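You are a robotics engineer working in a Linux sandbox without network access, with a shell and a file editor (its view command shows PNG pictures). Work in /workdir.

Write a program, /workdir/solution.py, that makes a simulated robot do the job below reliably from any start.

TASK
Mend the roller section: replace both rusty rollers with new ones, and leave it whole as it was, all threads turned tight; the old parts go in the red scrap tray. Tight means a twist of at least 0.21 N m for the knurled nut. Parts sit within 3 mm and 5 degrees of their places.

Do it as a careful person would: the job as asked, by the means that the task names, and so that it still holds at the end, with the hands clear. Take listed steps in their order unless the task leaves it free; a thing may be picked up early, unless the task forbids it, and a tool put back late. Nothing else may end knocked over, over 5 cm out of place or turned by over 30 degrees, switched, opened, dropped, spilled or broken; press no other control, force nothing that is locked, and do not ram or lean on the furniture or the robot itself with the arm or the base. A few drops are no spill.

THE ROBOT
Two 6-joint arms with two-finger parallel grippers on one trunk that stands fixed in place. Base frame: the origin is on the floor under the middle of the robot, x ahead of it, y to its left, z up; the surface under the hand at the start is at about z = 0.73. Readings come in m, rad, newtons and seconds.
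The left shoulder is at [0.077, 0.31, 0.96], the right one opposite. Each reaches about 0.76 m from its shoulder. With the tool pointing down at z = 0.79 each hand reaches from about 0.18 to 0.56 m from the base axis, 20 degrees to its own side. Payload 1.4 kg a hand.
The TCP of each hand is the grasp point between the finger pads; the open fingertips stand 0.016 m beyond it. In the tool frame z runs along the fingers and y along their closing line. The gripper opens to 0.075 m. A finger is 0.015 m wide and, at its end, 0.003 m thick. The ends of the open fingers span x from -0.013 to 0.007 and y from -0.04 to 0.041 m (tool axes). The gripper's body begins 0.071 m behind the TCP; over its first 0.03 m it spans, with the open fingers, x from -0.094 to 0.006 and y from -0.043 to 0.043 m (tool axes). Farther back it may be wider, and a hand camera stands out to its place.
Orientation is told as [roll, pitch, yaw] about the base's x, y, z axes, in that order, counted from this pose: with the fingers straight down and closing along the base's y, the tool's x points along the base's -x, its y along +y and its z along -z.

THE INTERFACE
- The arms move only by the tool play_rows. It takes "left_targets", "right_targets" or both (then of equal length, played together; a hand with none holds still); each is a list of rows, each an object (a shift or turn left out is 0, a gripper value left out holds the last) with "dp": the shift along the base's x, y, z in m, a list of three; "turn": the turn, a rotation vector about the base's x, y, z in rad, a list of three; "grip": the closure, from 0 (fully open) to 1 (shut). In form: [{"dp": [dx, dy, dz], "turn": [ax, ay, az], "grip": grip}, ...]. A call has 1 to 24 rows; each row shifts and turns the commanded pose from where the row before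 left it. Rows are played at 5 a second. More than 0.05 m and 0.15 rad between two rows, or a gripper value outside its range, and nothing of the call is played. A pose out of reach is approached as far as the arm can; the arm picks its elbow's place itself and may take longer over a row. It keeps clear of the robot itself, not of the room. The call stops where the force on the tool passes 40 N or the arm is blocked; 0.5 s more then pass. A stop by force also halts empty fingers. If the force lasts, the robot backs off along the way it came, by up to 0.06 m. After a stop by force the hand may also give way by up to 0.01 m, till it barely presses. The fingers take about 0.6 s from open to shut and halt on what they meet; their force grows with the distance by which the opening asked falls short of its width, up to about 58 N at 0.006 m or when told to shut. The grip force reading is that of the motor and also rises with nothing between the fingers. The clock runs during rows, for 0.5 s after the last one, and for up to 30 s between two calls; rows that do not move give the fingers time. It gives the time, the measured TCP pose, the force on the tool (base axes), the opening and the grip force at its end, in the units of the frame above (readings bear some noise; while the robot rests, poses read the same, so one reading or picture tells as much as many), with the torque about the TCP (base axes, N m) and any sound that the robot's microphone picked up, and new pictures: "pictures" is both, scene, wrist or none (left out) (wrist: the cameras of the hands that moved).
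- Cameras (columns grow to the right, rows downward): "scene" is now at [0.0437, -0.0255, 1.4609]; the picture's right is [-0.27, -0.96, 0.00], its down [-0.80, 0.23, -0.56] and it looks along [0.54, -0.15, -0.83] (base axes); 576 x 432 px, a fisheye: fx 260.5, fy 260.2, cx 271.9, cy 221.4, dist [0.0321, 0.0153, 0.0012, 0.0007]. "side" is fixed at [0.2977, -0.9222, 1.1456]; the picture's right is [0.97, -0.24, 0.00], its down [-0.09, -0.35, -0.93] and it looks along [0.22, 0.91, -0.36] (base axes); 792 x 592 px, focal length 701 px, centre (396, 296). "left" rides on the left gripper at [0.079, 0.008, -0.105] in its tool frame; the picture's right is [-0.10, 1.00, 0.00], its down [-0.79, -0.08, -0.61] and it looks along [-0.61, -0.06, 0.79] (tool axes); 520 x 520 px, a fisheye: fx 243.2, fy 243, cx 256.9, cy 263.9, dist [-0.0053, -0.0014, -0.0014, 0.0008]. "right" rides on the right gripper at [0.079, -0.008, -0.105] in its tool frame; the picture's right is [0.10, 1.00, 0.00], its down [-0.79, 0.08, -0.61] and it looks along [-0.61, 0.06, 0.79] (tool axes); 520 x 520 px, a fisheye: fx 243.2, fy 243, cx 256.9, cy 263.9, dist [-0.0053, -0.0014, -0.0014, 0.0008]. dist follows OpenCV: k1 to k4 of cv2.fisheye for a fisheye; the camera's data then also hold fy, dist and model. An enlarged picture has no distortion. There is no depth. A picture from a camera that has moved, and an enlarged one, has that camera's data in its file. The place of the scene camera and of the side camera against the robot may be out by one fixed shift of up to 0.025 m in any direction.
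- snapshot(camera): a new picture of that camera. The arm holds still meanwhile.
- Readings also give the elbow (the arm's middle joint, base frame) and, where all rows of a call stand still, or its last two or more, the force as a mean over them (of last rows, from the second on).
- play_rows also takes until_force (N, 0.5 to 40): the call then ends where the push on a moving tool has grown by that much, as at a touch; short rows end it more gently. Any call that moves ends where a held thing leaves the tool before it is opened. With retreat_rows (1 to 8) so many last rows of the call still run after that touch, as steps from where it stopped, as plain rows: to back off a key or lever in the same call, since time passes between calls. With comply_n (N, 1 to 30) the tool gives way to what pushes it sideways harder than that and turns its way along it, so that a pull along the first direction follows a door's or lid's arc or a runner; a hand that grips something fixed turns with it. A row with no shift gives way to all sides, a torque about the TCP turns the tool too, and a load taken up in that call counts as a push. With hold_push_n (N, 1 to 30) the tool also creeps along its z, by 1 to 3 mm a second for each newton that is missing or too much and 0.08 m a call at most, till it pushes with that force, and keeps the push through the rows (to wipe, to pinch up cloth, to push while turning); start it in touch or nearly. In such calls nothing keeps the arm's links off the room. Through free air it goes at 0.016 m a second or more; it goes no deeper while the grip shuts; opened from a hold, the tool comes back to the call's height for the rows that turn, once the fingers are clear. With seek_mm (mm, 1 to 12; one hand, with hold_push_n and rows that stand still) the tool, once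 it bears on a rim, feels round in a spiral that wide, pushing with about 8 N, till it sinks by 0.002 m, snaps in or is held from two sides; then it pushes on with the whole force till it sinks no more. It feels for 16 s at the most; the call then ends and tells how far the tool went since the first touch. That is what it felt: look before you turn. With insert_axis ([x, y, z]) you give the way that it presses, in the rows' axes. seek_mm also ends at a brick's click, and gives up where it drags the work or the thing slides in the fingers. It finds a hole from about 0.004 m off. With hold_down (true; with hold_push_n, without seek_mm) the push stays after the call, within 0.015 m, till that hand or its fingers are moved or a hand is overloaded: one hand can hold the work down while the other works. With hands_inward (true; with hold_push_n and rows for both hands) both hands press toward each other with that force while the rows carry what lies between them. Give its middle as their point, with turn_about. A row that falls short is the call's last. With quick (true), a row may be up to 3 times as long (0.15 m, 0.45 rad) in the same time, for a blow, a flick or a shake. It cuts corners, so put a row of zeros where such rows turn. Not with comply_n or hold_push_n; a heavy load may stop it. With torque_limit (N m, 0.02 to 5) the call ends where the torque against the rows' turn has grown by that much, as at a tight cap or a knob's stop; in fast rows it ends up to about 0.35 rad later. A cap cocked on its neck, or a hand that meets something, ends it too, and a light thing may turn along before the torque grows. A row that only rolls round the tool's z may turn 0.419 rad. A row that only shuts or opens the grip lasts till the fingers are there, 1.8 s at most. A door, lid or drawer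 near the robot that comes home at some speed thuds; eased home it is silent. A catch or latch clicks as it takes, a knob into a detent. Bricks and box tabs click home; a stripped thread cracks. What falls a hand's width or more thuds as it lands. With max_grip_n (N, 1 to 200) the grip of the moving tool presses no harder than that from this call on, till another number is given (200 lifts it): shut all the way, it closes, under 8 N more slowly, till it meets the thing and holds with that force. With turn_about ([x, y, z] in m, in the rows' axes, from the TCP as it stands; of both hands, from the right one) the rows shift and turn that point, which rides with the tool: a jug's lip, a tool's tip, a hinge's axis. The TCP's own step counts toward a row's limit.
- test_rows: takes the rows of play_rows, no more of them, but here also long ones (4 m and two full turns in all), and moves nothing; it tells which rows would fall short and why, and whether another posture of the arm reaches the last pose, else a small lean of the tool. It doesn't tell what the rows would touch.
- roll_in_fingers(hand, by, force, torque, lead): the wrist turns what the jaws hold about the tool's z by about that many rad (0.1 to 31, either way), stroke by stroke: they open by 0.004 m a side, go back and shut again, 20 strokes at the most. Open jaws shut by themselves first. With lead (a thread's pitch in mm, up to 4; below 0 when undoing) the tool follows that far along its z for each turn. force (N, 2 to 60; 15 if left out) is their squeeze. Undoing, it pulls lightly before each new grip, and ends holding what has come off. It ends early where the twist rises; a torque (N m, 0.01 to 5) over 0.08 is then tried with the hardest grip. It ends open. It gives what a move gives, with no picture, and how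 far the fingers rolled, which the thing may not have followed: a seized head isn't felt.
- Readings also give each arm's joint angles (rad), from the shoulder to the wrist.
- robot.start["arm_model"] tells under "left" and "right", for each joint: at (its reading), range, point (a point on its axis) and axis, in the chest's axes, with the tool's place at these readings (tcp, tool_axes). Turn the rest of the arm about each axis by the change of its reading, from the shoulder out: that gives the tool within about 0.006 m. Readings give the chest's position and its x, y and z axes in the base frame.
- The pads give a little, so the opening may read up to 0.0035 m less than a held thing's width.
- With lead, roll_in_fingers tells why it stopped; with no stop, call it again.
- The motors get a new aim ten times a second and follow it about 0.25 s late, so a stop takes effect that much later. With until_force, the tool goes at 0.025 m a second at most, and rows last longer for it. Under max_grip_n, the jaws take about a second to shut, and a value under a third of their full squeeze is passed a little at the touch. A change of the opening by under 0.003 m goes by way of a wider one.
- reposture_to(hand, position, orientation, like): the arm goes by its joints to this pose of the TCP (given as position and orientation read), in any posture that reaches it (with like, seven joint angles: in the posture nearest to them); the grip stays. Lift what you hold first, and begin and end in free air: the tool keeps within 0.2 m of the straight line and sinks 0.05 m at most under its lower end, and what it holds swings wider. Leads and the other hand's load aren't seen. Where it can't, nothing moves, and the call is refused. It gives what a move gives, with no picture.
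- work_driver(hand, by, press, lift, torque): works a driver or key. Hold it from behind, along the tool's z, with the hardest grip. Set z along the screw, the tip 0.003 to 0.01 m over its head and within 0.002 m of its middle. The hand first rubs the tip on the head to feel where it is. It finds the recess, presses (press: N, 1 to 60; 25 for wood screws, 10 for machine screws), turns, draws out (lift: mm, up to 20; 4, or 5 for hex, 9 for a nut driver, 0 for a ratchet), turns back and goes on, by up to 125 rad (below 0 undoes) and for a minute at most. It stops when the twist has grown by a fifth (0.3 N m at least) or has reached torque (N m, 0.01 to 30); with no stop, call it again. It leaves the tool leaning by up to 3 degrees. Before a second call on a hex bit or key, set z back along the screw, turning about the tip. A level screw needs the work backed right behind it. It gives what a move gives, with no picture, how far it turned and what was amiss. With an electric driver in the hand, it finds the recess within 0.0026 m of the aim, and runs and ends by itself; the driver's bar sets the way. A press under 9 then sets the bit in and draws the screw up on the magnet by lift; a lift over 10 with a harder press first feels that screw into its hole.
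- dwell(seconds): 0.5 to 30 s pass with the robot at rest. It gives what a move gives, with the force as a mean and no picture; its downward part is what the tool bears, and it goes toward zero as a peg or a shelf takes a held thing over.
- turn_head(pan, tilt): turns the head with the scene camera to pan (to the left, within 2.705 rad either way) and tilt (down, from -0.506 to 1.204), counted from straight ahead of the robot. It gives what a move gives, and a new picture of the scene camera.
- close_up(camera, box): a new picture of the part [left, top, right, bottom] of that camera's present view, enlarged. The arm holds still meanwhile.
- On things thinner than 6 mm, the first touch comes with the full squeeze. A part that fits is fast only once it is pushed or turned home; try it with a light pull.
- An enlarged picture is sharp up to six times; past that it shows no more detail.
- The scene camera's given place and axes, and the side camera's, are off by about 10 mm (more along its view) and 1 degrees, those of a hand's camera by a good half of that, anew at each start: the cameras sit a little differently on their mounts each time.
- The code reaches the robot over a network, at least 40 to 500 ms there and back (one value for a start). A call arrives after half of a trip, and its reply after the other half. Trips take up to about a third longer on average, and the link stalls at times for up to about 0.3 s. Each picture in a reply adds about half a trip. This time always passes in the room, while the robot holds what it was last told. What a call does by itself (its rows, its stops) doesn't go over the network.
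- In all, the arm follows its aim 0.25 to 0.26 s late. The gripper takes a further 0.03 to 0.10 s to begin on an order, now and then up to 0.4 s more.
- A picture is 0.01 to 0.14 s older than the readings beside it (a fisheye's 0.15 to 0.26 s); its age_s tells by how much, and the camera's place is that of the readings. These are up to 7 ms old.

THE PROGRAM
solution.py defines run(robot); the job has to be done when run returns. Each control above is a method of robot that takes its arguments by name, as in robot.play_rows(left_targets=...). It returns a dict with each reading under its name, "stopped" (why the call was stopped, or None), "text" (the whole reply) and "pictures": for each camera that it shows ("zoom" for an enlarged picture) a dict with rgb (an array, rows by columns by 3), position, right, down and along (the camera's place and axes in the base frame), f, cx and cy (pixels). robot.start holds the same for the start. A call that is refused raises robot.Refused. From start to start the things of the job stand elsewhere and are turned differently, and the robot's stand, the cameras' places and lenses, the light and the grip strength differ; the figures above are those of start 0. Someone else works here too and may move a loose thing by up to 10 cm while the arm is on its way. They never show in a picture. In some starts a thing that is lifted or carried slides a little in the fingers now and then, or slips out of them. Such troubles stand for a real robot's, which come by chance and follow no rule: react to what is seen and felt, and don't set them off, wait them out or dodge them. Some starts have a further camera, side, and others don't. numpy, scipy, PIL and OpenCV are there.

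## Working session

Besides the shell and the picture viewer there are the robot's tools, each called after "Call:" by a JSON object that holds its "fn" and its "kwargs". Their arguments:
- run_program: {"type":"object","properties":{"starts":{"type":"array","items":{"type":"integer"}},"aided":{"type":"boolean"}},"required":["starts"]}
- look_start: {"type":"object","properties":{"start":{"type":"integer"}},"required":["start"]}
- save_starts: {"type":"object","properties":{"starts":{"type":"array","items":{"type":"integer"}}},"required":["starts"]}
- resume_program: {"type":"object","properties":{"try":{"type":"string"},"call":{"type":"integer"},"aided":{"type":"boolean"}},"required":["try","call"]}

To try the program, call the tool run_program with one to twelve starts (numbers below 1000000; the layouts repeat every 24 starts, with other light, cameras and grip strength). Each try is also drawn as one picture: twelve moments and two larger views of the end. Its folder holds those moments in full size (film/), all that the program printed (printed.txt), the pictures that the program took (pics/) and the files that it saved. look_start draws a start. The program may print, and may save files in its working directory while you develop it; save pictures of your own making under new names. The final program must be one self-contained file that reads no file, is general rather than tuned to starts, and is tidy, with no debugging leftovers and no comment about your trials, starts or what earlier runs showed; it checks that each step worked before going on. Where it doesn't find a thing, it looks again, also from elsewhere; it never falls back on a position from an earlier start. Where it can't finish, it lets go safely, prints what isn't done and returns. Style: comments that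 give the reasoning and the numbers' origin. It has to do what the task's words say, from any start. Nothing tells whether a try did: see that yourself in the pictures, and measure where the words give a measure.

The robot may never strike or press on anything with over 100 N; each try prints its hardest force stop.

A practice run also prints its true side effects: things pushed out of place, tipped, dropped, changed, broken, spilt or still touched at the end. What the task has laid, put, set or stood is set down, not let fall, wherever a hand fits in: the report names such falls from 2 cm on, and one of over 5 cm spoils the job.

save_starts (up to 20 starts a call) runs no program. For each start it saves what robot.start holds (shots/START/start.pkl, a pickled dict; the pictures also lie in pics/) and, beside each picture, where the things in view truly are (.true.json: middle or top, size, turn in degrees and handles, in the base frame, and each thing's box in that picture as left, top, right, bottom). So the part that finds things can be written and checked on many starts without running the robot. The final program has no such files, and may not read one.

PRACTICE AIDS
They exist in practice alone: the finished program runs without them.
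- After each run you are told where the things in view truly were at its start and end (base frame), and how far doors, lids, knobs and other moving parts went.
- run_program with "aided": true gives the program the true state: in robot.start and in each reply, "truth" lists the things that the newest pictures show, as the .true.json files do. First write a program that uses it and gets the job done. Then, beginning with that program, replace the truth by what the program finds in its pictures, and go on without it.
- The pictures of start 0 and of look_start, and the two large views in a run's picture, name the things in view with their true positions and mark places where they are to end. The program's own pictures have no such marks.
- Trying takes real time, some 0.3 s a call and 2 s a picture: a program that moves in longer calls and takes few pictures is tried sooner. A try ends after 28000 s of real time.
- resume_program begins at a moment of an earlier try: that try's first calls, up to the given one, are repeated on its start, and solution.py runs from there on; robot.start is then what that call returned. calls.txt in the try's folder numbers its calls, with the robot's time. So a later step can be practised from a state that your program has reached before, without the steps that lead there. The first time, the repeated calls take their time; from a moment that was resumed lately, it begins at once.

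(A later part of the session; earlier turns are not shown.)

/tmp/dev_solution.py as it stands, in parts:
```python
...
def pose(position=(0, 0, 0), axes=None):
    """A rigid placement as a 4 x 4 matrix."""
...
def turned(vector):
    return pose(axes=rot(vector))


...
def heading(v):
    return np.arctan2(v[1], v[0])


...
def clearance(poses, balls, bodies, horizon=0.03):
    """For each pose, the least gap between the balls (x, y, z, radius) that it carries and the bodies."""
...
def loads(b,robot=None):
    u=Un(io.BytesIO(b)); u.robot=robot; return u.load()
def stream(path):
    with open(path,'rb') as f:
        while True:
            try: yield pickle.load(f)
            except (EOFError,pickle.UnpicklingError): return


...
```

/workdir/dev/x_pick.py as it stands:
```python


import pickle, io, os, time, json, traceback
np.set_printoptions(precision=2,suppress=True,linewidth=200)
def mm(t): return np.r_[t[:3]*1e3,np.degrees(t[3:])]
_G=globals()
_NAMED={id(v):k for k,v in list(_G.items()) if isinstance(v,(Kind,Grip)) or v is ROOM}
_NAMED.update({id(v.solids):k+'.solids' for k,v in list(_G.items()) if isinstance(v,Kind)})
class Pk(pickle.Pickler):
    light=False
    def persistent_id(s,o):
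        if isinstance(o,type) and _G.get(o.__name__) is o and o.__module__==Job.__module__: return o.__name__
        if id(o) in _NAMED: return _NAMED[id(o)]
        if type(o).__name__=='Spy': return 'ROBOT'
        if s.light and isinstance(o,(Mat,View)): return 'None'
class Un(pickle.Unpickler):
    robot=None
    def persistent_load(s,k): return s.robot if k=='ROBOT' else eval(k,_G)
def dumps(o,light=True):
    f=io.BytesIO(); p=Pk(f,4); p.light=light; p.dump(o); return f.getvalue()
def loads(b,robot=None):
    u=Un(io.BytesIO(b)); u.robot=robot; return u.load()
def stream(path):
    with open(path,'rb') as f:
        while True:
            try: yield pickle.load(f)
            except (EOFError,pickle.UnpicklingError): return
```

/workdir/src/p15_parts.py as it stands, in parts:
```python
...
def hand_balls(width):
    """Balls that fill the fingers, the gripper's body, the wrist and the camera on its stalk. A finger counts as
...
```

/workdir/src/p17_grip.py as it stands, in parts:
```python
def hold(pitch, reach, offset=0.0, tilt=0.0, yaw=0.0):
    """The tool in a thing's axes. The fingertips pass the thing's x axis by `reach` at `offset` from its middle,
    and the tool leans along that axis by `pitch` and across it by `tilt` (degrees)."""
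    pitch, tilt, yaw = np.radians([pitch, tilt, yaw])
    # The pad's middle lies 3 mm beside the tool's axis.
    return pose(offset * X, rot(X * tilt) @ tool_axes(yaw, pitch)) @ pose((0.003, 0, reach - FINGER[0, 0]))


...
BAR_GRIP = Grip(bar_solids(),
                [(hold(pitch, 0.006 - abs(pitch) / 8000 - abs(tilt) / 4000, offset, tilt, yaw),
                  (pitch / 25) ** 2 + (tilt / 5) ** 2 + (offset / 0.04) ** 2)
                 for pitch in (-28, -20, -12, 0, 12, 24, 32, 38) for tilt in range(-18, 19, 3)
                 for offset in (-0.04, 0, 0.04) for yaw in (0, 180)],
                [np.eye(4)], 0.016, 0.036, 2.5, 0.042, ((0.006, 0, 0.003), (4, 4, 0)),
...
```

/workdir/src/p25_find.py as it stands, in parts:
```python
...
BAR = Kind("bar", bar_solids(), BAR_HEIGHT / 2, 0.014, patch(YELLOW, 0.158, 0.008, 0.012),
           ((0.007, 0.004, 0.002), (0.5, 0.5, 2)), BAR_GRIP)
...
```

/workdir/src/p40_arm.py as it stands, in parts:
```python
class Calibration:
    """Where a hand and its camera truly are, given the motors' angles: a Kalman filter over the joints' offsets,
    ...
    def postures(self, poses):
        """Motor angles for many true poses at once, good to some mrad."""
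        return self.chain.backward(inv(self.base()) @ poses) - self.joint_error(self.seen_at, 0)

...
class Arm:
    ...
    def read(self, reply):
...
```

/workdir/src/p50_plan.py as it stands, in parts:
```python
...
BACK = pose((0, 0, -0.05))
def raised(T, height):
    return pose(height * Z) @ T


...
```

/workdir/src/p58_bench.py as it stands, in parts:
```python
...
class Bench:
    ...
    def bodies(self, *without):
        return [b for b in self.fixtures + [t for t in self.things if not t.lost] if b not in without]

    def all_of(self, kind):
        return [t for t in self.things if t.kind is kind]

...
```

```bash
cd /workdir; cat src/p25_find.py; cat src/p15_parts.py; cat dev/x_tail.py; cat dev/mk.sh; cat dev/e8.py
```

```text
@functools.lru_cache(6)
def colour_classes(view):
    """For each stuff, how much each pixel looks like it (0 to 1). Colours are taken against the green mat's,
    which cancels the camera's cast and exposure; the bounds are the ranges that the stuffs then cover."""
    log = np.log(view.rgb + 8)
    image = np.dstack([log[..., 0] - log[..., 1], log[..., 2] - log[..., 1], log.mean(-1)])
    # The mat is the greenest of the greenish colours that cover much of the table in front of the robot.
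    zone = np.mgrid[0.15:0.8:0.008, -0.7:0.8:0.008, TABLE_Z:1].reshape(3, -1).T
    pixels = view.project(zone)
    seen = view.sample(pixels[None], image)[0][view.shows(pixels) & ((zone - view.T[:3, 3]) @ view.T[:3, 2] > 0)]
    seen = np.vstack([seen[seen[:, 2] > 4.2], (-0.23, -0.03, 4.9)])
    counts, reds, blues = np.histogram2d(*seen.T[:2], (25, 20), ((-0.54, -0.04), (-0.24, 0.16)))
    counts = cv2.blur(counts, (3, 3))
    peaks = np.argwhere((counts == cv2.dilate(counts, np.ones((5, 5)))) & (counts >= 0.2 * counts.max()))
    i, j = min(peaks, key=sum)
    mat = seen[np.abs(seen[:, :2] - (reds[i] + 0.01, blues[j] + 0.01)).max(1) < 0.05]
    red, blue, light = np.moveaxis(image - np.median(mat, 0).astype(np.float32), -1, 0)

    def within(a, low, high):
        return np.clip(0.5 + np.minimum(a - low, high - a) / 0.05, 0, 1)

    # In strong light the top of a bar is burnt out to white.
    burnt = (view.rgb[..., :2] > np.maximum(0.97 * view.rgb[..., :2].max((0, 1)), 225)).all(-1)
    return {TABLE: within(red, -0.09, 0.09) * within(blue, -0.09, 0.08),
            YELLOW: np.maximum(within(red, 0.14, 0.47) * within(blue, -9, -0.13), np.float32(0.8) * burnt),
            RUST: within(red, 0.46, 0.8) * within(blue, -0.5, -0.06),
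            BLUE: within(red, -9, 0.05) * within(blue, 0.22, 9),
            STEEL: within(red, 0.08, 0.42) * within(blue, -0.15, 0.2) * within(light + 4 * (0.1 - blue), -0.25, 9),
            DARK: within(red, 0.05, 0.36) * within(blue - np.clip(0.3 * light, -0.12, 0), 0.1, 0.45)
            * within(light, -9, -0.08),
            RED: within(red - 2 * np.clip(-blue, -0.1, 0.1), 0.72, 9) * within(blue, -0.3, 0.3)}


class TopView:
    """A square of the level z as the views show it, later views over earlier ones. Each stuff's map runs from -1
    (not that) to 1, and is 0 where the level is out of sight or behind one of the `known` bodies."""

    def __init__(self, views, z, centre, half, known=()):
        self.cell, self.z = max(0.002, half / 160), z
        steps = np.arange(-half, half, self.cell)
        self.points = np.stack(np.broadcast_arrays(centre[0] + steps, centre[1] + steps[:, None], z), -1)
        self.maps = {}
        for view in views:
            pixels = view.project(self.points)
            seen = view.shows(pixels) & ((self.points - view.T[:3, 3]) @ view.T[:3, 2] > 0.01)
            for stuff, image in colour_classes(view).items():
                self.maps[stuff] = np.where(seen, 2 * view.sample(pixels, image) - 1, self.maps.get(stuff, 0))
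        eye = views[0].T[:3, 3]
        hidden = cast(eye, unit(self.points.reshape(-1, 3) - eye), known)[2].reshape(self.points.shape[:2]) >= 0
        hidden = cv2.dilate(hidden.astype(np.uint8), np.ones((3, 3))) > 0
        self.maps = {stuff: np.where(hidden, 0, m).astype(np.float32) for stuff, m in self.maps.items()}

    def matches(self, pattern, turns, count):
        """The best few places for a pattern of (stuff, weight, xs, ys) rectangles, as (score, pose)."""
        size = int(max(np.hypot(np.abs(xs).max(), np.abs(ys).max()) for _, _, xs, ys in pattern) / self.cell) + 2
        gx, gy = np.meshgrid(*[np.arange(-size, size + 1) * self.cell] * 2)
        scores = []
        for yaw in turns:
            x, y = gx * np.cos(yaw) + gy * np.sin(yaw), gy * np.cos(yaw) - gx * np.sin(yaw)
            kernels = {}
            for stuff, weight, xs, ys in pattern:
                inside = (x >= min(xs)) & (x <= max(xs)) & (y >= min(ys)) & (y <= max(ys))
                kernels[stuff] = kernels.get(stuff, 0) + weight * inside / max(inside.sum(), 1)
            scores.append(sum(cv2.filter2D(self.maps[stuff], -1, kernel, borderType=cv2.BORDER_CONSTANT)
                              for stuff, kernel in kernels.items()))
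        score, best = np.max(scores, 0), np.argmax(scores, 0)
        found = []
        for _ in range(count):
            i = np.unravel_index(score.argmax(), score.shape)
            T = pose(self.points[i], rot(Z * turns[best[i]]))
            found.append((score[i], T))
            score[np.all(np.abs(apply(inv(T), self.points)[..., :2]) < (0.6 * size * self.cell, 0.03), -1)] = -9
        return found


def patch(stuff, x, y, gap):
    """A rectangle of one stuff with half sizes x and y, and other stuff around it from `gap` on."""
    return [(stuff, 0.5, (-x, x), (-y, y))] + [
        part for s in (-1, 1) for part in ((stuff, -0.18, (-x, x), (s * (y + gap), s * (y + gap + 0.012))),
                                           (stuff, -0.07, (s * (x + gap), s * (x + gap + 0.02)), (-y, y)))]


HALF_TURN = np.radians(np.arange(0, 180, 4))
FRAME_PATTERN = [(RUST, 0.3, (-0.07, 0.07), (-0.125, 0.125))] + [
    part for u in (-RAIL_U, RAIL_U) for part in ((YELLOW, 0.5, (u - 0.008, u + 0.008), (-0.16, 0.16)),
                                                 (YELLOW, -0.1, (u - 0.01, u + 0.01), (0.165, 0.2)),
                                                 (YELLOW, -0.1, (u - 0.01, u + 0.01), (-0.2, -0.165)))]
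LEAFLET_PATTERN = [(TABLE, -0.4, (0, 0.03), (-0.21, 0.21)), (TABLE, 0.3, (-0.025, 0), (-0.21, 0.21)),
                   (TABLE, 0.15, (0, 0.03), (0.22, 0.26)), (TABLE, 0.15, (0, 0.03), (-0.26, -0.22))]


class Kind:
    """A sort of thing: its solids, its origin's height when it lies on the table, the level and pattern by which
    a top view shows it, how far (m, degrees; in its own axes) it may be from such a match, and how it is held or
    by how much its `bed` raises what lies in it."""

    def __init__(self, name, solids, rest, level, pattern, doubt, grip=None, turns=HALF_TURN, bed=0.0):
        self.name, self.solids, self.rest, self.level = name, solids, rest, level
        self.pattern, self.doubt, self.grip, self.turns, self.bed = pattern, doubt, grip, turns, bed


ON_STUD = (0.0006, 0.0006, 0.003), (0.5, 0.5, 0)
ROLLER_DOUBT = (0.007, 0.004, 0.005), (0, 3, 3)
NEW_ROLLER_PATTERN = patch(STEEL, 0.076, 0.015, 0.009) + [(BLUE, -0.4, (-0.06, 0.06), (-0.015, 0.015))] + [
    (BLUE, 0.2, (s * 0.072, s * 0.098), (-0.018, 0.018)) for s in (-1, 1)]
NUT = Kind("nut", nut_solids(), KNOB_Z, 0.016, patch(DARK, 0.011, 0.011, 0.013),
           ((0.004, 0.004, 0.002), (1, 1, 0)), NUT_GRIP, [0.0])
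BAR = Kind("bar", bar_solids(), BAR_HEIGHT / 2, 0.014, patch(YELLOW, 0.158, 0.008, 0.012),
           ((0.007, 0.004, 0.002), (0.5, 0.5, 2)), BAR_GRIP)
OLD_ROLLER = Kind("rusty roller", roller_solids(True), 0.02, 0.024, patch(RUST, 0.078, 0.018, 0.006), ROLLER_DOUBT,
                  ROLLER_GRIP)
NEW_ROLLER = Kind("new roller", roller_solids(False), 0.02, 0.026, NEW_ROLLER_PATTERN, ROLLER_DOUBT, ROLLER_GRIP)
TRAY = Kind("scrap tray", tray_solids(), 0, 0.025, patch(RED, 0.123, 0.078, 0.012),
            ((0.008, 0.008, 0.0005), (0.3, 0.3, 3)), bed=0.003)
CRADLE = Kind("cradle", cradle_solids(), 0, 0.014, patch(DARK, 0.07, 0.075, 0.008),
              ((0.007, 0.007, 0.002), (0.5, 0.5, 4)), bed=0.008)


class Thing(Body):
    """A loose thing. It is `seated` while it is a part of the section, and `lost` while its place is unknown;
    a part's `home` is its pose in the whole section."""

    def __init__(self, kind, T, seated=False, lost=False):
        super().__init__(kind.solids, T)
        self.kind, self.seated, self.lost, self.home = kind, seated, lost, None


def showing(view, thing, others):
    """Of 400 places within a thing's bounds, the pixels at which the view should show its main stuff."""
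    points = apply(thing.T, thing.low + np.random.default_rng(0).random((400, 3)) * (thing.high - thing.low))
    pixels = view.project(points)
    _, stuff, owner = cast(view.T[:3, 3], unit(points - view.T[:3, 3]), [thing, *others])
    return pixels[(owner == 0) & (stuff == thing.solids[0].stuff) & view.shows(pixels)]


def colour_share(view, thing, others):
    """The share of what the view should show of a thing that has its main colour; 0 if it shows too little."""
    pixels = showing(view, thing, others)
    return view.sample(pixels[None], colour_classes(view)[thing.solids[0].stuff]).mean() if len(pixels) > 25 else 0.0


def refine(view, thing, others, doubt=None):
    """The thing's pose fitted to the view near where it is believed to be, and the share of its edges found
    there, which is 0 if it isn't there. The prior also allows for some error in the camera's place."""
    root = spread(*doubt, thing.T) if doubt else np.hstack([spread(*thing.kind.doubt, thing.T),
                                                            spread((0.003, 0.003, 0.0005), 0)[:, :3]])
    motion, share, _ = fit(view, [thing], others, thing.T[:3, 3], root)
    T = motion @ thing.T
    return T, share if share > 0.45 and (doubt or colour_share(view, thing.at(T), others) > 0.45) else 0.0


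def rest_height(kind, T, beneath):
    """The height of a loose thing at the place T, where it may lie in one of the things `beneath`."""
    beds = [b.kind.bed for b in beneath if np.all(np.abs(apply(inv(b.T), T[:3, 3])[:2]) < b.high[:2] - 0.01)]
    return TABLE_Z + kind.rest + max(beds, default=0) * (kind.grip is not None)


def hunt(views, kind, known, beneath, centre, half, mat):
    """Where the views show a thing of this kind on the mat around a place, apart from the `known` bodies and
    maybe on those `beneath`, and the share of its edges found; None unless a candidate's edges bear it out or
    its colours are beyond doubt."""
    top = TopView(views, TABLE_Z + kind.level, centre, half, known)
    best = 0.92, None, 0.0
    for score, T in top.matches(kind.pattern, kind.turns, 4):
        seeing = [view for view in views if view.shows(view.project(T[:3, 3]), 5)]
        if score < 0.2 or not seeing or not mat.holds(T[:3, 3]):
            continue
        if any(body.solids is kind.solids and np.linalg.norm(body.T[:2, 3] - T[:2, 3]) < 0.02 for body in known):
            continue
        T[2, 3] = rest_height(kind, T, beneath)
        view = max(seeing, key=lambda v: v.f[0] * v.shows(v.project(apply(T, kind.solids[0].corners))).mean())
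        fitted, share = refine(view, Thing(kind, T), known + beneath)
        if share:
            # The distance is the least sure part of a fit, and nothing sinks into what it lies on.
            ray = fitted[:3, 3] - view.T[:3, 3]
            T = pose(ray * max(0, T[2, 3] - fitted[2, 3]) / ray[2]) @ fitted
        if score + share > best[0]:
            best = score + share, T, share
    return best[1:]


class Mat:
    """The green mat that the work lies on: its outline, and how far each place on it is from unknown things."""

    def __init__(self, views, centre, half):
        self.views, self.centre, self.half = views, centre, half
        top = TopView(views, TABLE_Z, centre, half)
        self.cell, self.points = top.cell, top.points
        green = cv2.morphologyEx((top.maps[TABLE] > 0).astype(np.uint8), cv2.MORPH_OPEN, np.ones((3, 3)))
        _, labels, stats, _ = cv2.connectedComponentsWithStats(green)
        main = 1 + np.argmax(stats[1:, cv2.CC_STAT_AREA]) if len(stats) > 1 else 0
        self.hull = ConvexHull(self.points[labels == main][:, :2]).equations
        self.survey([])

    def holds(self, points):
        return (points[..., :2] @ self.hull[:, :2].T + self.hull[:, 2]).max(-1) < 0

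    def survey(self, known):
        """What `known` bodies hide counts as free, since they are kept clear of by their own shapes."""
        seen = TopView(self.views, TABLE_Z, self.centre, self.half, known).maps[TABLE]
        free = cv2.morphologyEx((seen >= 0).astype(np.uint8), cv2.MORPH_CLOSE, np.ones((4, 4))) * self.holds(self.points)
        self.space = cv2.distanceTransform(free.astype(np.uint8), cv2.DIST_L2, 5) * self.cell

    def room(self, points):
        cells = np.round((points[..., :2] - self.points[0, 0, :2]) / self.cell).astype(int).clip(0, len(self.space) - 1)
        return self.space[cells[..., 1], cells[..., 0]]


# Sizes in m, measured in enlarged pictures of the hand cameras. The section's own axes are u along the rollers
# and away from the robot, v along the bars and z up from the table. A bar or roller lies along its own x.
TABLE_Z = 0.73
RAIL_U = 0.093
RAIL_TOP = 0.05
SLOT_V = (-0.105, -0.035, 0.035, 0.105)
AXLE_Z = 0.044
PIN_V = 0.145
PIN_TOP = 0.06
STUD_TOP = 0.08
BAR_HEIGHT = 0.018
KNOB_Z = 0.014
ROLLER_SEATS = [pose((0, v, AXLE_Z)) for v in SLOT_V]
BAR_SEATS = [pose((u, 0, RAIL_TOP + BAR_HEIGHT / 2), rot(Z * np.pi / 2)) for u in (-RAIL_U, RAIL_U)]
NUT_SEATS = [pose((u, 0, RAIL_TOP + BAR_HEIGHT + KNOB_Z)) for u in (-RAIL_U, RAIL_U)]


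def frame_solids():
    """The rails' tops shine, while their upright faces mirror the table and show no edge against it."""
    solids = [box((-0.085, 0.085), (side * 0.1215, side * 0.16), (0, 0.004), STEEL) for side in (-1, 1)]
    cuts = [-0.16] + [v + side * 0.007 for v in SLOT_V for side in (-1, 1)] + [0.16]
    for u in (-RAIL_U, RAIL_U):
        us = u - 0.008, u + 0.008
        solids.append(box(us, (-0.16, 0.16), (0, RAIL_TOP - 0.0003), MIRROR, False))
        solids += [box(us, vs, (RAIL_TOP - 0.0003, RAIL_TOP), STEEL) for vs in zip(cuts[::2], cuts[1::2])]
        solids.append(Drum((u, 0, RAIL_TOP), (u, 0, STUD_TOP), 0.004, MIRROR, False))
        solids += [Drum((u, v, RAIL_TOP), (u, v, PIN_TOP), 0.003, MIRROR, False) for v in (-PIN_V, PIN_V)]
    return solids


def bar_solids():
    top = BAR_HEIGHT / 2
    return [box((-0.16, 0.16), (-0.008, 0.008), (-top, top), YELLOW)] + [
        Drum((x, 0, top - 0.001), (x, 0, top + 0.0001), radius, HOLE)
        for x, radius in ((-PIN_V, 0.0033), (0, 0.005), (PIN_V, 0.0033))]


def nut_solids():
    """The nut's origin is the middle of its knob; a brass collar lies under that."""
    return [Drum(-0.007 * Z, 0.007 * Z, 0.015, DARK), Drum(0.007 * Z, 0.0071 * Z, 0.015, SHEEN, False),
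            Drum(-KNOB_Z * Z, -0.007 * Z, 0.0075, MIRROR, False)]


def roller_solids(rusty):
    return [Drum(-0.078 * X, 0.078 * X, 0.02, RUST if rusty else STEEL),
            Drum(-0.0825 * X, 0.0825 * X, 0.0195, DARK if rusty else BLUE), Drum(-0.1 * X, 0.1 * X, 0.005, STEEL)]


def tray_solids():
    walls = [box((side * 0.119, side * 0.123), (-0.078, 0.078), (0, 0.045), RED) for side in (-1, 1)]
    walls += [box((-0.123, 0.123), (side * 0.074, side * 0.078), (0, 0.045), RED) for side in (-1, 1)]
    return walls + [box((-0.123, 0.123), (-0.078, 0.078), (0, 0.003), RED, False)]


def cradle_solids():
    return [box((-0.07, 0.07), (-0.075, 0.075), (0, 0.018), DARK)]


def leaflet_solids():
    """An A3 sheet on a stand that leans back by 27 degrees; its origin is the middle of its front edge."""
    return [Block([(x, y, z) for x, z in ((0, 0), (0.135, 0.265), (0.19, 0)) for y in (-0.21, 0.21)], MIRROR, False)]


# A finger is a wedge with these cross sections in the tool frame: z, its two bounds in x, and its thickness.
FINGER = np.array([(0.016, -0.008, 0.0047, 0.0031), (-0.0135, -0.0293, 0.0063, 0.0071),
                   (-0.05, -0.0525, 0.0073, 0.0211)])
FULL_OPENING = 0.075
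ROOM = Body([box((-1, 2), (-2, 2), (TABLE_Z - 0.1, TABLE_Z), TABLE, False),
             box((-0.1, 0.17), (-0.45, 0.45), (0.8, 0.91), DARK, False)], np.eye(4))


def hand_solids(width):
    solids = [box((-0.096, 0.008), (-0.045 - width / 4, 0.045 + width / 4), (-0.2, -0.064), HAND, False)]
    for side in (-1, 1):
        solids.append(box((-0.06, 0.008), (side * width / 2, side * (width / 2 + 0.025)), (-0.064, -0.0502), HAND, False))
        for pair in zip(FINGER, FINGER[1:]):
            solids.append(Block([(x, side * (width / 2 + y), z) for z, x0, x1, thick in pair
                                 for x in (x0, x1) for y in (0.0004, thick)], HAND))
    return solids


def hand_balls(width):
    """Balls that fill the fingers, the gripper's body, the wrist and the camera on its stalk. A finger counts as
    the whole wedge from its tip to its carriage, whose far corner is at x = -0.092, z = -0.068."""
    balls = []
    for z in (0.0145, 0.009, 0.002, -0.006, -0.015, -0.026, -0.038, -0.05, -0.062):
        x0, x1, r = -0.0085 + 0.99 * (z - 0.016), 0.005 - 0.03 * (z - 0.016), 0.00155 - 0.135 * (z - 0.016)
        balls += [(x, side * (width / 2 + r), z, r) for side in (-1, 1) for x in np.linspace(x0 + r, x1 - r, 4)]
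    balls += [(x, y, -0.086, 0.017) for x in np.linspace(-0.079, -0.009, 3) for y in np.linspace(-0.036, 0.036, 3)]
    balls += [(-0.044, 0, z, 0.045) for z in (-0.12, -0.17, -0.23)]
    balls += [(0.083, 0, -0.111, 0.021), (0.055, 0, -0.118, 0.012), (0.025, 0, -0.122, 0.012)]
    return np.array(balls)


OUT=open('out.txt','w'); CALLS=open('calls.pkl','wb'); STATES=open('states.pkl','wb')
class S: shares=[]; n=0; t=0; job=None; truth=[]; F=None; tag=''; cpu=time.process_time(); last={}
def P(*a): print('[%d %.0f]'%(S.n,S.t),*a,file=OUT); OUT.flush()
class Spy:
    def __init__(s,r): s._r=r; s.start=r.start; s.Refused=r.Refused
    def __getattr__(s,name):
        def f(**k):
            r=getattr(s._r,name)(**k); S.n+=1; S.t=r.get('time',S.t)
            if r.get('truth'): S.truth=r['truth']
            if 'left_position' in r: S.last=r
            pickle.dump(dict(n=S.n,name=name,tag=S.tag,args=k,r={a:b for a,b in r.items() if a!='pictures'},pics={c:{a:(b if a!='rgb' else cv2.imencode('.png',b)[1]) for a,b in p.items()} for c,p in r.get('pictures',{}).items()}),CALLS); CALLS.flush()
            odd=[a for a in r if a not in s.start and 'allow a turn' not in a and 'of its own' not in a and a not in ('taken','stops so far') and a not in('stopped','truth','pictures','text') and 'mean' not in a]
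            if r.get('stopped') or odd: P('   !',(r.get('stopped') or '')[:130],[(a,r[a]) for a in odd])
            return r
        return f
def state(what,**k): pickle.dump(dict(n=S.n,what=what,job=dumps(S.job),**k),STATES); STATES.flush()
TN={'nut':'knurled nut','bar':'guide bar','rusty roller':'rusty roller','new roller':'steel roller','scrap tray':'red scrap tray','cradle':'roller cradle'}
def inF(T):
    A=inv(S.job.frame.T)@T; return np.r_[A[:3,3]*1e3,np.degrees(wrap(heading(A[:3,0]),np.pi)),np.degrees(np.arcsin(A[2,0]))].round(1)
def terr(thing):
    if S.F is None:
        b=[t for t in S.truth if t['name']=='guide bar']
        if len(b)==2 and all(t.seated for t in S.job.all_of(BAR)):
            c=np.mean([t['centre'] for t in b],0); F=pose((c[0],c[1],0.73),rot(Z*np.radians(b[0]['yaw']+90)))
            S.F=F if F[:3,0]@S.job.frame.T[:3,0]>0 else F@turned(Z*np.pi)
        if S.F is None: return ''
    T=S.F@inv(S.job.frame.T)@thing.T
    c=[t for t in S.truth if t['name']==TN[thing.kind.name] and 'centre' in t]
    if not c: return ''
    t=min(c,key=lambda t:np.linalg.norm(T[:3,3]-t['centre']))
    return 'err %s yaw %.1f tilt(true) %.1f'%(((T[:3,3]-t['centre'])@S.F[:3,:3]*1e3).round(1),np.degrees(wrap(heading(T[:3,0])-np.radians(t['yaw']+90),np.pi)) if thing.kind is not NUT else 0,t.get('tilt',0))
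def hook(cls,name):
    def deco(g):
        f=getattr(cls,name); h=lambda *a,**k:g(f,*a,**k); h.__name__=name; setattr(cls,name,h)
    return deco
_fit=fit
def fit(*a,**k):
    r=_fit(*a,**k); S.share=r[1]; S.shares.append(r[1]); return r
@hook(Bench,'look')
def _(f,s,arm,*a,**k):
    state('look',arm=arm.name); T=arm.tool; v=f(s,arm,*a,**k)
    P('  look',arm.name[0],'placed %.2f'%S.share if v.placed else 'unplaced %.2f'%S.share,mm(between(T,arm.tool)).round(1)); return v
@hook(Bench,'locate')
def _(f,s,view,t):
    T=t.T; S.shares=[]; r=f(s,view,t); P('  locate',t.kind.name,'/'.join('%.0f'%(100*x) for x in S.shares),inF(t.T),'moved',mm(between(T,t.T)).round(1),terr(t)); state('located',arm=s.out[0].name); return r
@hook(Bench,'changes')
def _(f,s,*a):
    b=[t.T for t in s.things]; r=f(s,*a)
    for T,t in zip(b,s.things):
        if T is not t.T: P('  CHANGE',t.kind.name,inF(T),'->',inF(t.T),terr(t))
    return r
@hook(Bench,'check_grasp')
def _(f,s,arm,*a,**k):
    g=arm.grasp; S.shares=[]; r=f(s,arm,*a,**k); P('  grasp',arm.held.kind.name,'/'.join('%.0f'%(100*x) for x in S.shares[2:]),'w %.1f'%(arm.width*1e3),inF(arm.held.T),'slid',mm(between(g,arm.grasp)).round(1),terr(arm.held)); state('grasp',arm=arm.name); return r
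@hook(Bench,'survey')
def _(f,s):
    f(s); P(' frame',s.frame.T[:3,3]*1e3,np.degrees(heading(s.frame.T[:3,0])).round(1),'leaflet',[inF(b.T) for b in s.fixtures[2:]])
    for t in s.things:
        if not t.seated: P('  ',t.kind.name,'LOST' if t.lost else inF(t.T),terr(t))
@hook(Bench,'search')
def _(f,s,t):
    if t.lost: P(' SEARCH',t.kind.name); f(s,t); P(' found',inF(t.T),terr(t))
@hook(Job,'plan')
def _(f,s,thing,goals,costs):
    r=f(s,thing,goals,costs); H=inv(thing.T)@r[1]
    P(' plan %s[%s off%.0f p%.0f t%.0f%s]'%(thing.kind.name,r[0].name[0],H[0,3]*1e3,np.degrees(np.arcsin(r[1][:3,2]@thing.T[:3,0])),np.degrees(np.arcsin(r[1][2,1])),'' if r[2] is goals else ' VIA')); return r
@hook(Job,'reach')
def _(f,s,arm,thing,T):
    b=thing.T; r=f(s,arm,thing,T)
    P(' reach',r,mm(between(thing.T@inv(b)@T,arm.tool)).round(1) if r else ''); return r
@hook(Job,'lower')
def _(f,s,arm,*a,**k):
    t=arm.held; r='failed'
    try: r=f(s,arm,*a,**k); return r
    finally: P(' lower',r,inF(t.T),'F',arm.reply[arm.name+'_contact_force'])
@hook(Job,'wrench')
def _(f,s,*a):
    w=f(s,*a); P(' turn[%s lean%.0f win%.0f]'%(w.arm.name[0],np.degrees(np.arccos(-w.grasp[2,2])),np.degrees(w.last-w.first))); return w
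@hook(Wrench,'stroke')
def _(f,s,*a,**k):
    r=f(s,*a,**k); n=s.arm.name; rp=s.arm.reply
    P('  stroke','%.2f'%s.turns,'w %.1f'%(s.arm.width*1e3),'G',rp[n+'_gripper_force'],'Tz',rp[n+'_torque'][2],'F',rp[n+'_contact_force'],'at',(((s.arm.tool@inv(s.grasp))[:3,3]-s.nut.home[:3,3])*1e3).round(1)); return r
@hook(Setback,'__init__')
def _(f,s,*a):
    if 'torque' not in a[0]: P('SETBACK',a[0][:90])
    return f(s,*a)
@hook(Wrench,'comes_off')
def _(f,s):
    z=s.arm.tool[2,3]; g=s.arm.glide; zs=[]
    def spy(*a,**k): g(*a,**k); zs.append((round((s.arm.tool[2,3]-z)*1e3,1),s.arm.reply[s.arm.name+'_contact_force'][2]))
    s.arm.glide=spy
    try: r=f(s)
    finally: del s.arm.glide
    P('  pull',r,*['%.1f mm %.0f N;'%q for q in zs]); return r
def run(robot):
    r=Spy(robot); first=0; S.truth=robot.start.get('truth',[])
    cfg=json.load(open('/workdir/dev/cfg.json'))
    if robot.start.get('time',1)==0 and 'arm_model' in robot.start and not cfg.get('resume') and not cfg.get('state'): job=Job(r)
    elif cfg.get('state'):
        run_,n,what=cfg['state']; job=loads([s for s in stream(f'/workdir/runs/{run_}/states.pkl') if s['n']==n and s['what']==what][-1]['job'],r); S.n=n; first=99
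        S.F=[c for c in stream(f'/workdir/runs/{run_}/check.pkl')][-1]['F']; job.mat=loads(open(f'/workdir/runs/{run_}/mat.pkl','rb').read())
        for a in job.arms:
            if not hasattr(a,'sent'):
                a.sent=a.chain.forward(a.chain.at)[0]; a.lead=np.array([-1,1])[:,None]*np.array([0.0055,0.022,0.013,0.014,0.014,0.01])
                for c in stream(f'/workdir/runs/{run_}/calls.pkl'):
                    if c['n']<=n and c['name']=='play_rows':
                        for x in c['args'].get(a.name+'_targets',[]): a.sent=moved(a.sent,np.r_[x['dp'],x['turn']].round(4))
    else:
        run_,first=cfg['resume']; c=[c for c in stream(f'/workdir/runs/{run_}/check.pkl') if c['step']==first][0]
        job=loads(c['job'],r); S.n,S.t,S.F=c['n'],c['t'],c['F']
        if job.mat is None and first>0: job.mat=loads(open(f'/workdir/runs/{run_}/mat.pkl','rb').read())
    S.job=job; CK=open('check.pkl','wb')
    try:
        for i,(task,*step) in enumerate(job.steps()):
            if i<first: continue
            if i>=cfg.get('until',99): break
            if job.mat and not os.path.exists('mat.pkl'):
                v,job.mat.views=job.mat.views,None; open('mat.pkl','wb').write(dumps(job.mat,False)); job.mat.views=v
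            pickle.dump(dict(step=i,n=S.n,t=S.t,F=S.F,job=dumps(job)),CK); CK.flush()
            S.tag=task; P('STEP',i,step[0].__name__,*[a.kind.name for a in step[1:] if isinstance(a,Thing)],'cpu %.0f'%(time.process_time()-S.cpu))
            job.attempt(*step)
        if 'extra' in _G: extra(job)
        P('DONE')
    except GiveUp as e: P('GIVEUP',task,e); print('GIVEUP',task,e)
    except Exception: P(traceback.format_exc()); print('EXC')
def DAB(arm,thing,aim,drift,landed,height,ledge):
    k=(1e3,1e3,57.3); P('   dab %.0f'%(ledge*1e3),'aim',(aim*k).round(1),'drift',(drift*k).round(1),'at',(landed*k).round(1),'h %.1f'%(height*1e3),'tilt %.1f'%np.degrees(thing.T[2,0]),'F',arm.reply[arm.name+'_contact_force'])
#!/bin/bash
# mk.sh 'json cfg' [extra files] : dev build ; mk.sh final : clean build
cd /workdir; parts=$(for p in p10_geom p20_fit p15_parts p17_grip p25_find p30_kin p40_arm p50_plan p55_nut p58_bench p60_job; do echo src/$p.py; done)
if [ "$1" = final ]; then cat $parts > solution.py; else echo "${1:-{\}}" > dev/cfg.json; shift; cat $parts dev/x_pick.py dev/x_tail.py "$@" > solution.py; fi
python3 -c "compile(open('solution.py').read(),'s','exec')"; date

def extra(job):
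    far=job.frame.T[0,3]>0.45
    nut=job.all_of(NUT)[int(far)]; w=job.attempt(job.wrench_on,nut); arm=w.arm; n=arm.name
    w.turns=0; w.undo(); job.check_grasp(arm)
    starts=np.array([w.nut_at(a,THREAD_TURNS) for a in np.linspace(w.last,w.middle,6)]); rng=np.random.default_rng(1)
    for rep in range(5):
        job.go(arm,pose((-0.06,rng.uniform(-0.1,0.1),0.03))@w.nut_at(w.middle,6)@inv(arm.grasp)); job.check_grasp(arm)
        try:
            job.lower(arm,starts,0.3*np.arange(6)+(np.arange(6)<rep)*9); job.check_grasp(arm)
        except Setback: pass
        if rep in (0,):
            g=arm.held.T; g=pose((*g[:2,3],starts[0,2,3]),rot(Z*heading(g[:3,0]))); P('map around',inF(g))
            for i in range(10):
                d=np.r_[rng.uniform(-3,3,2)*1e-3,0]; over,under=(pose(d+Z*(0.0045+h))@g@inv(arm.grasp) for h in (0.002,-0.008))
                arm.follow(arm.run_up(arm.cal.angles(over))+arm.line(over,under,0.015),2,free=False); o=between(g,arm.held.T)*1e3; Fz=arm.reply[n+'_contact_force']
                P('   map',(d[:2]*1e3).round(1),o[:3].round(1),Fz)
                if o[2]<2: arm.glide(arm.tool@turned(-Z*0.1),0.03,free=False)
        arm.glide(raised(arm.tool,0.025),0.03,free=False)
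    P('lead',(arm.lead*1e3).round(0).tolist())
    job.attempt(job.screw_on,nut); P('lead',(arm.lead*1e3).round(0).tolist())
```

```bash
cd /workdir; cat src/p55_nut.py src/p30_kin.py; cat dev/mock.py | head -60; cat dev/s.sh dev/f.sh
```

```text
# The studs are M8 with the standard pitch; a nut is free once it has risen by 7.5 mm.
THREAD_PITCH = 0.00125
THREAD_TURNS = 6
# The twist grows by about 0.9 N m for each radian past the seat. The joints' friction adds up to 0.15 N m to its
# reading, so this reading leaves a good margin over the 0.21 N m asked for.
TIGHT_READING = 0.37


class Wrench:
    """Turns a nut about its stud, stroke by stroke, within a window of headings."""

    def __init__(self, arm, nut, grasp, window):
        self.arm, self.nut, self.grasp = arm, nut, grasp
        self.first, self.last = window
        self.middle = np.mean(window)
        self.turns = 0.0
        self.gauge()

    def gauge(self):
        """Takes the number of turns that the nut is off its seat from its height."""
        self.turns = np.clip((self.nut.T[2, 3] - self.nut.home[2, 3]) / THREAD_PITCH, 0, THREAD_TURNS)

    def nut_at(self, angle, turns):
        return pose(self.nut.home[:3, 3] + np.clip(turns, 0, THREAD_TURNS) * THREAD_PITCH * Z, rot(Z * angle))

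    @property
    def angle(self):
        return self.middle + wrap(heading((self.arm.tool @ inv(self.grasp))[:3, 0]) - self.middle)

    def arc(self, end, pitched, sink=0.0):
        """Postures from here to a heading, which follow the thread if `pitched`. A leaning hand swings the whole
        arm, so it takes smaller steps."""
        start, step = self.angle, 0.36 / (1 + 2 * np.arccos(-self.grasp[2, 2]))
        poses = np.array([self.nut_at(a, self.turns + pitched * (a - start) / (2 * np.pi)) @ self.grasp
                          for a in np.linspace(start, end, 2 + int(abs(end - start) / step))])
        poses[1:, 2, 3] -= sink
        return [self.arm.cal.angles(T) for T in poses]

    def swing(self, end):
        """Opens the fingers and takes them around the knob to a heading."""
        postures = self.arc(end, False)
        self.arm.follow(postures[:1] * 2 + postures, 1, NUT_GRIP.opening, free=False, quick=True)

    def stroke(self, end, sink=0.0):
        """Grips the knob and turns the hand to a heading. A nut that is tight slips in the fingers."""
        start, postures = self.angle, self.arc(end, True, sink)
        wait = 3 if self.arm.width > NUT_GRIP.size + 0.003 else 0
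        self.arm.follow(postures[:1] * wait + postures[1:], 2, 0.0, free=False, quick=True)
        self.turns += (self.angle - start) / (2 * np.pi)
        self.nut.T = self.nut_at(0, self.turns)
        if not NUT_GRIP.fits(self.arm.width):
            raise Setback("the fingers lost the nut")

    def comes_off(self):
        """A light pull: the soft arm gives 5 to 25 N if the nut stays. If it comes, the hand now carries it."""
        arm = self.arm
        arm.rest()
        before = arm.tool
        for T in (raised(before, 0.022), before):
            arm.glide(T, 0.04, free=False, rest=1)
            arm.rest()
            if arm.tool[2, 3] - before[2, 3] > 0.006:
                self.nut.T, self.nut.seated = arm.tool @ inv(self.grasp), False
                arm.carry(self.nut)
                return True
        return False

    def undo(self):
        """Unscrews the nut. Near the thread's end the fingers open only after a pull has shown that it holds, and
        the strokes end in the middle of the window, where the arm is the least outstretched."""
        loose = THREAD_TURNS - 0.5
        while self.turns < 2 * THREAD_TURNS:
            self.swing(self.first)
            self.stroke(self.last if self.turns + (self.last - self.first) / (2 * np.pi) < loose else self.middle)
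            if self.turns > loose and self.comes_off():
                return
        raise Setback("the nut does not come off")

    def twist(self):
        return self.arm.reply[self.arm.name + "_torque"][2]

    def do_up(self):
        """Runs the nut down, pressing a little at first so that it catches the thread. Its last turn goes in small
        steps, since fingers that turn on around a tight knob soon roll off it."""
        while self.turns > -2:
            if self.turns > 1.1:
                self.stroke(max(self.first, self.angle - 2 * np.pi * (self.turns - 1)),
                            sink=0.004 * (self.turns > THREAD_TURNS - 1.2))
            while self.turns <= 1.1 and self.angle > self.first + 0.1:
                self.stroke(max(self.first, self.angle - 0.2))
                if self.twist() > TIGHT_READING:
                    self.arm.rest()
                    if self.twist() > TIGHT_READING:
                        return
            self.swing(self.last)
        raise Setback("the nut does not get tight")


class Chain:
    """The joints of one arm, from robot.start["arm_model"]: one about the vertical, three that pitch in the
    arm's plane, and two that cross in the wrist."""

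    def __init__(self, model, chest):
        self.used = [i for i, (low, high) in enumerate(model["range"]) if high > low]
        self.at, self.range, points, axes = (np.array(model[k], float)[self.used]
                                             for k in ("at", "range", "point", "axis"))
        self.points, self.axes = apply(chest, points), unit(axes) @ chest[:3, :3].T
        self.cross = np.array([np.cross(np.eye(3), a) for a in self.axes])
        self.tool = chest @ pose(model["tcp"], Rotation.from_matrix(np.transpose(model["tool_axes"])).as_matrix())
        self.upright, J, points = self.forward(np.zeros(6))
        self.upright_axes = J[3:].T
        wrist = points[4] + J[3:, 4] * ((points[5] - points[4]) @ J[3:, 4])
        self.wrist = apply(inv(self.upright), wrist)
        # In the arm's plane a point is a complex number, up + 1j * out, so that pitching multiplies it.
        self.base = points[0]
        self.links = np.diff([(p - self.base) @ (1j, 0, 1) for p in (self.base, *points[1:4], wrist)])
        self.straight = np.angle(self.links[1] / self.links[2])
        # The elbow's end is where it is nearly straight; the other joints stay a little inside their ranges.
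        self.limits = self.range.T + np.array([[0.01], [-0.01]])
        self.limits[0, 2] = self.straight + 0.15

    def forward(self, q):
        """The tool's pose, its twist for each joint, and a point on each joint's axis."""
        angle = (q - self.at)[:, None, None]
        turns = np.eye(3) + np.sin(angle) * self.cross + (1 - np.cos(angle)) * (self.cross @ self.cross)
        R, t = np.eye(3), np.zeros(3)
        points, axes = np.empty((6, 3)), np.empty((6, 3))
        for i in range(6):
            points[i], axes[i] = R @ self.points[i] + t, R @ self.axes[i]
            R = R @ turns[i]
            t = points[i] - R @ self.points[i]
        T = pose(t, R) @ self.tool
        return T, np.vstack([np.cross(axes, T[:3, 3] - points).T, axes.T]), points

    def backward(self, poses):
        """The angles, with the elbow up, for many poses; one that is too far gives a straight elbow."""
        wrist = poses[:, :3, :3] @ self.wrist + poses[:, :3, 3] - self.base
        swing = np.arctan2(wrist[:, 1], wrist[:, 0])
        R = rot(-swing[:, None] * Z) @ poses[:, :3, :3]
        pitch = np.arctan2(R[:, 0, 2], R[:, 2, 2]) % (2 * np.pi)
        q5 = np.arccos(np.clip(R[:, :, 2] @ self.upright[:3, 2], -1, 1))
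        rest = rot(-q5[:, None] * self.upright_axes[4]) @ rot(-pitch[:, None] * Y) @ R @ self.upright[:3, :3].T
        start, upper, lower, last = self.links
        span = wrist[:, 2] + 1j * np.hypot(wrist[:, 0], wrist[:, 1]) - start - last * np.exp(1j * pitch)
        cos = (np.abs(span) ** 2 - abs(upper) ** 2 - abs(lower) ** 2) / (2 * abs(upper) * abs(lower))
        q3 = self.straight + np.arccos(np.clip(cos, -1, 1))
        q2 = np.angle(span / (upper + lower * np.exp(1j * q3)))
        return np.column_stack([swing * self.upright_axes[0, 2], q2, q3, pitch - q2 - q3, q5,
                                rotvec(rest) @ self.upright_axes[5]])

    def room(self, q):
        """How far (rad) each joint is from its nearer end."""
        return np.minimum(q - self.limits[0], self.limits[1] - q)
# kinematic stand-in for the robot, to test the planning only
exec(open('/workdir/dev/dw.py').read())
class Mock:
    class Refused(Exception): pass
    def __init__(s,k):
        s.start=pickle.load(open(f'/workdir/shots/{k%24}/start.pkl','rb')); s.t=0; s.job=None; s.state={}; s.low=[]; s.calls=0
    def play_rows(s,quick=False,**k):
        n='left' if 'left_targets' in k else 'right'; arm=[a for a in s.job.arms if a.name==n][0]; rows=k[n+'_targets']; c=arm.chain
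        T,w=s.state.get(n,(c.forward(c.at)[0],0.075)); Ts=[]; rep={'stopped':None}
        for r in rows:
            T=moved(T,np.r_[r['dp'],r['turn']]); Ts.append(T)
            if 'grip' in r: w=0.075*(1-r['grip'])
        s.t+=0.2*len(rows)+0.8; s.calls+=1
        q=c.backward(np.array(Ts))
        if c.room(q).min()<-0.012: print('   LIMIT',c.room(q).min(0))
        near=[t for t in s.job.things if t.kind.grip and not t.lost and clearance(T[None],np.array([[-0.003,0,0.005,0]]),[t])[0]<0.002]
        if arm.held: near=[arm.held]
        if near: w=max(w,near[0].kind.grip.size-0.001)
        g=clearance(np.array(Ts),hand_balls(w),s.job.bodies(*near)).min()
        if g<-0.0015: print('   HAND TOUCH %.1f'%(g*1e3),s.tag)
        s.state[n]=T,w; e=Rotation.from_matrix(T[:3,:3]@DOWN).as_euler('xyz')
        rep.update({n+'_position':T[:3,3],n+'_orientation':e,n+'_joint angles':np.insert(q[-1],2,0),n+'_grip_width':w})
        s.rep={**getattr(s,'rep',s.start),**rep}
        return s.rep
    def dwell(s,seconds): s.t+=seconds; s.calls+=1; return s.rep
class MJob(Job):
    def survey(s):
        w=s.w; F=w['F']
        if F[:2,0]@F[:2,3]<0: F=F@turned(Z*np.pi)
        s.frame=Body(frame_solids(),F); s.fixtures.append(s.frame)
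        lf=w['leaflet']
        if lf is None or lf[:2,0]@F[:2,0]<0 or True: lf=F@pose(s.lf[:2]+(0,),rot(Z*np.radians(s.lf[2])))
        s.fixtures.append(Body(leaflet_solids(),lf))
        s.things=[Thing(OLD_ROLLER if i%2 else NEW_ROLLER,F@x,True) for i,x in enumerate(ROLLER_SEATS)]+[Thing(k,F@x,True) for k,xs in ((BAR,BAR_SEATS),(NUT,NUT_SEATS)) for x in xs]
        s.things+=[Thing(TRAY,w['tray']),Thing(CRADLE,w['cradle'])]+[Thing(NEW_ROLLER,T) for T in w['spares']]
        for t in s.things: t.home=t.T if t.seated else None
        s.spares=s.things[-2:]
        m=Mat.__new__(Mat); m.cell=0.7/160; st=np.arange(-0.7,0.7,m.cell); m.points=np.stack(np.broadcast_arrays(0.45+st,0.08+st[:,None],TABLE_Z),-1)
        L=apply(inv(F),m.points); free=(L[...,0]>-0.25)&(L[...,0]<0.3)&(L[...,1]>-0.55)&(L[...,1]<0.55)
        m.space=cv2.distanceTransform(free.astype(np.uint8),cv2.DIST_L2,5)*m.cell; s.mat=m
        for a in s.arms: s.stow(a)
    def look(s,arm,mount=False):
        arm.cal.arrive(arm.q); s.robot.t+=0.5; s.pics+=1
        class V: placed=True
        return V
    def locate(s,v,t): pass
    def changes(s,*a): return False
    def lower(s,arm,*a):
        g=Job.lower(s,arm,*a)
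        if g: arm.held.T=raised(arm.held.T,0.002); arm.carry(arm.held)
        return g
    def attempt(s,step,*a):
        try: return step(*a)
        except Setback as e: raise GiveUp(e)
    def check_grasp(s,arm): s.look(arm)
    def plan(s,thing,goals,costs):
        r=Job.plan(s,thing,goals,costs); H=inv(thing.T)@r[1]
        s.note+=' %s[%s off%.0f p%.0f t%.0f%s]'%(thing.kind.name[:3],r[0].name[0],H[0,3]*1e3,np.degrees(np.arcsin(r[1][:3,2]@thing.T[:3,0])),np.degrees(np.arcsin(r[1][2,1])),'' if r[2] is goals else ' VIA')
        return r
    def wrench(s,nut):
#!/bin/bash
# setbacks of a batch
for r in /workdir/runs/$1_*; do echo "== ${r##*start}: $(awk '/STEP/{s=$4} /SETBACK|CHANGE|GIVEUP|Traceback/{n=substr($1,2); $1="";$2=""; t=substr($0,3,70); sub(/SETBACK (the )?/,"",t); if($3=="CHANGE")t="CHANGE "$4; t=substr(t,1,42); if(t==l)printf "+"; else printf " | s%s@%s %s",s,n,t; l=t}' $r/out.txt)"; done
f () 
{ 
    awk -v a="STEP $2 " -v b="STEP $(($2+1)) " 'index($0,a){p=1} index($0,b){p=0} p' runs/$1/out.txt | grep -v -e 'look . placed' | sed -e 's/drift/d/' -e 's/tilt(true)/t/' -e 's/  */ /g' -e 's/\[ /[/g' -e 's/^\[\([0-9]*\) [0-9]*\]/\1/' | cut -c1-${W:-125}
}
```

```bash
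cd /workdir; dev/s.sh 023; . dev/f.sh; f 023_start28 10 | head -40; ls runs | tr '\n' ' '; du -sh runs
```

```text
== 24:  | s15@385 bar did not find its seat | s15@418 GIVEUP put the bars back a bar could not b
== 25:  | s8@112 CHANGE cradle
== 26:  | s8@154 stopped in row 2 (right hand): the force o
== 27:  | s14@292 new roller is not where it was | s15@380 bar did not go down into its place | s15@382 stopped in row 12 (right hand): the arm wa
== 28:  | s8@167 nut is not where it was | s10@193 no way was found to move the bar+++++++ | s10@207 GIVEUP take the bars off no way was found 
== 32:  | s14@233 CHANGE cradle
== 33:  | s15@371 bar did not find its seat | s15@373 stopped in row 11 (left hand): the arm was
== 35:  | s8@100 stopped in row 19 (right hand): the arm wa | s15@480 bar did not find its seat+ | s15@647 stopped in row 12 (right hand): the arm wa | s15@664 no way was found to move the bar++++ | s15@664 GIVEUP put the bars back no way was found 
== 36:  | s15@362 bar did not find its seat | s15@364 stopped in row 10 (left hand): the arm was
== 39:  | s7@76 nut is not where it was | s13@250 CHANGE cradle | s13@274 new roller is not where it was | s14@292 CHANGE cradle
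== 45: 
== 46:  | s8@161 nut does not show in the fingers as it sho | s15@406 bar did not find its seat | s15@408 stopped in row 11 (right hand): the force  | s15@426 no way was found to move the bar+++++ | s15@426 GIVEUP put the bars back no way was found 
193 STEP 10 park bar cpu 54
193 SETBACK no way was found to move the bar
196 SETBACK no way was found to move the bar
199 SETBACK no way was found to move the bar
201 SETBACK no way was found to move the bar
203 SETBACK no way was found to move the bar
205 SETBACK no way was found to move the bar
206 SETBACK no way was found to move the bar
207 SETBACK no way was found to move the bar
207 GIVEUP take the bars off no way was found to move the bar
003_start0 004_start1 005_start1 006_start1 007_start1 008_start1 008_start17 009_start10 009_start13 009_start14 009_start16 009_start18 009_start19 009_start20 009_start21 009_start4 009_start5 009_start6 009_start7 010_start0 010_start1 010_start10 010_start4 011_start0 011_start1 011_start10 012_start0 012_start1 012_start10 012_start4 013_start0 014_start4 015_start0 015_start1 015_start10 015_start4 016_start1 017_start1 017_start4 018_start1 018_start4 019_start1 019_start4 020_start0 020_start4 021_start0 021_start1 021_start10 021_start4 022_start1 022_start10 023_start24 023_start25 023_start26 023_start27 023_start28 023_start32 023_start33 023_start35 023_start36 023_start39 023_start45 023_start46 2.3G	runs
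```

```bash
cd /workdir; cat > /tmp/t1.py <<'E'
exec(open('/workdir/dev/dw.py').read())
c=[c for c in stream('/workdir/runs/023_start28/check.pkl') if c['step']==10][0]
job=loads(c['job'],None)
bar=job.all_of(BAR)[1]; print(bar.T[:3,3],np.degrees(heading(bar.T[:3,0])))
obs=job.bodies(bar)
for arm in job.arms:
    print(arm.name, arm.cal.x[Calibration.BASE].round(3))
    for off in (-0.08,-0.04,0,0.04,0.08):
        row=[]
        for pitch in (-28,-12,0,12,24,32,38,44,50,56):
            best=None
            for yaw in (0,180):
              for r in np.arange(0,31,1):
                for s in (-1,1):
                    H=pose((0,0,-0.009))@turned(X*np.radians(r*s))@pose((0,0,0.009))@hold(pitch,0.004-abs(pitch)/8000,off,0,yaw)
                    T=(bar.T@H)[None]
                    room=np.min([arm.chain.room(arm.cal.postures(w)) for w in (T,raised(T,0.042),T@BACK)])
                    if room>0.05 and (best is None or r<best[0]):
                        balls=np.vstack([hand_balls(w) for w in BAR_GRIP.widths])
                        gap=min(clearance(w,balls,obs)[0] for w in (T,raised(T,0.042),T@BACK))
                        best=(r,gap)
            row.append('%3d/%5.1f'%(best[0],best[1]*1e3) if best else '    -    ')
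        print('%5.2f'%off,*row)
E
python3 /tmp/t1.py
```

```text
[ 0.63 -0.16  0.79] 89.08376912515713
right [-0.02 -0.01  0.   -0.   -0.   -0.01]
-0.08  17/-10.0  16/ -5.6  16/ -3.3  16/ -1.5  15/ -1.3  15/ -2.0  16/ -3.0  16/ -4.1  18/ -6.4  21/ -9.2
-0.04  16/ -9.7  16/-12.2  17/-12.0  18/-12.7  16/-10.3  15/ -8.9  15/ -8.5  15/ -8.3  16/ -8.2  17/ -8.0
 0.00  16/ -7.4  17/ -2.1  18/ -1.7  20/ -2.2  17/ -1.1  16/ -1.6  15/ -0.9  15/ -0.0  15/ -3.5  15/-12.8
 0.04  16/-12.3  18/-12.4  21/-12.1  23/-12.6  19/-12.7  17/-12.2  16/-12.1  15/-12.1  15/-12.0  14/-13.0
 0.08  18/ -6.1  20/ -1.5  24/ -2.6  26/ -2.9  22/  0.7  19/  2.7  18/  3.6  16/  3.4  15/  3.3  14/-10.9
left [ 0.01 -0.01  0.    0.   -0.    0.  ]
-0.08     -         -         -         -         -         -         -         -         -         -    
-0.04     -         -         -         -         -         -         -         -         -         -    
 0.00     -         -         -         -         -         -         -         -      30/ -6.0  27/-12.2
 0.04     -         -         -         -         -         -      29/-12.8  26/-11.0  23/ -9.7  20/ -8.6
 0.08  21/-11.6     -         -         -         -      26/ -4.8  23/ -5.2  21/ -5.9  18/ -6.4  15/ -7.0
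```

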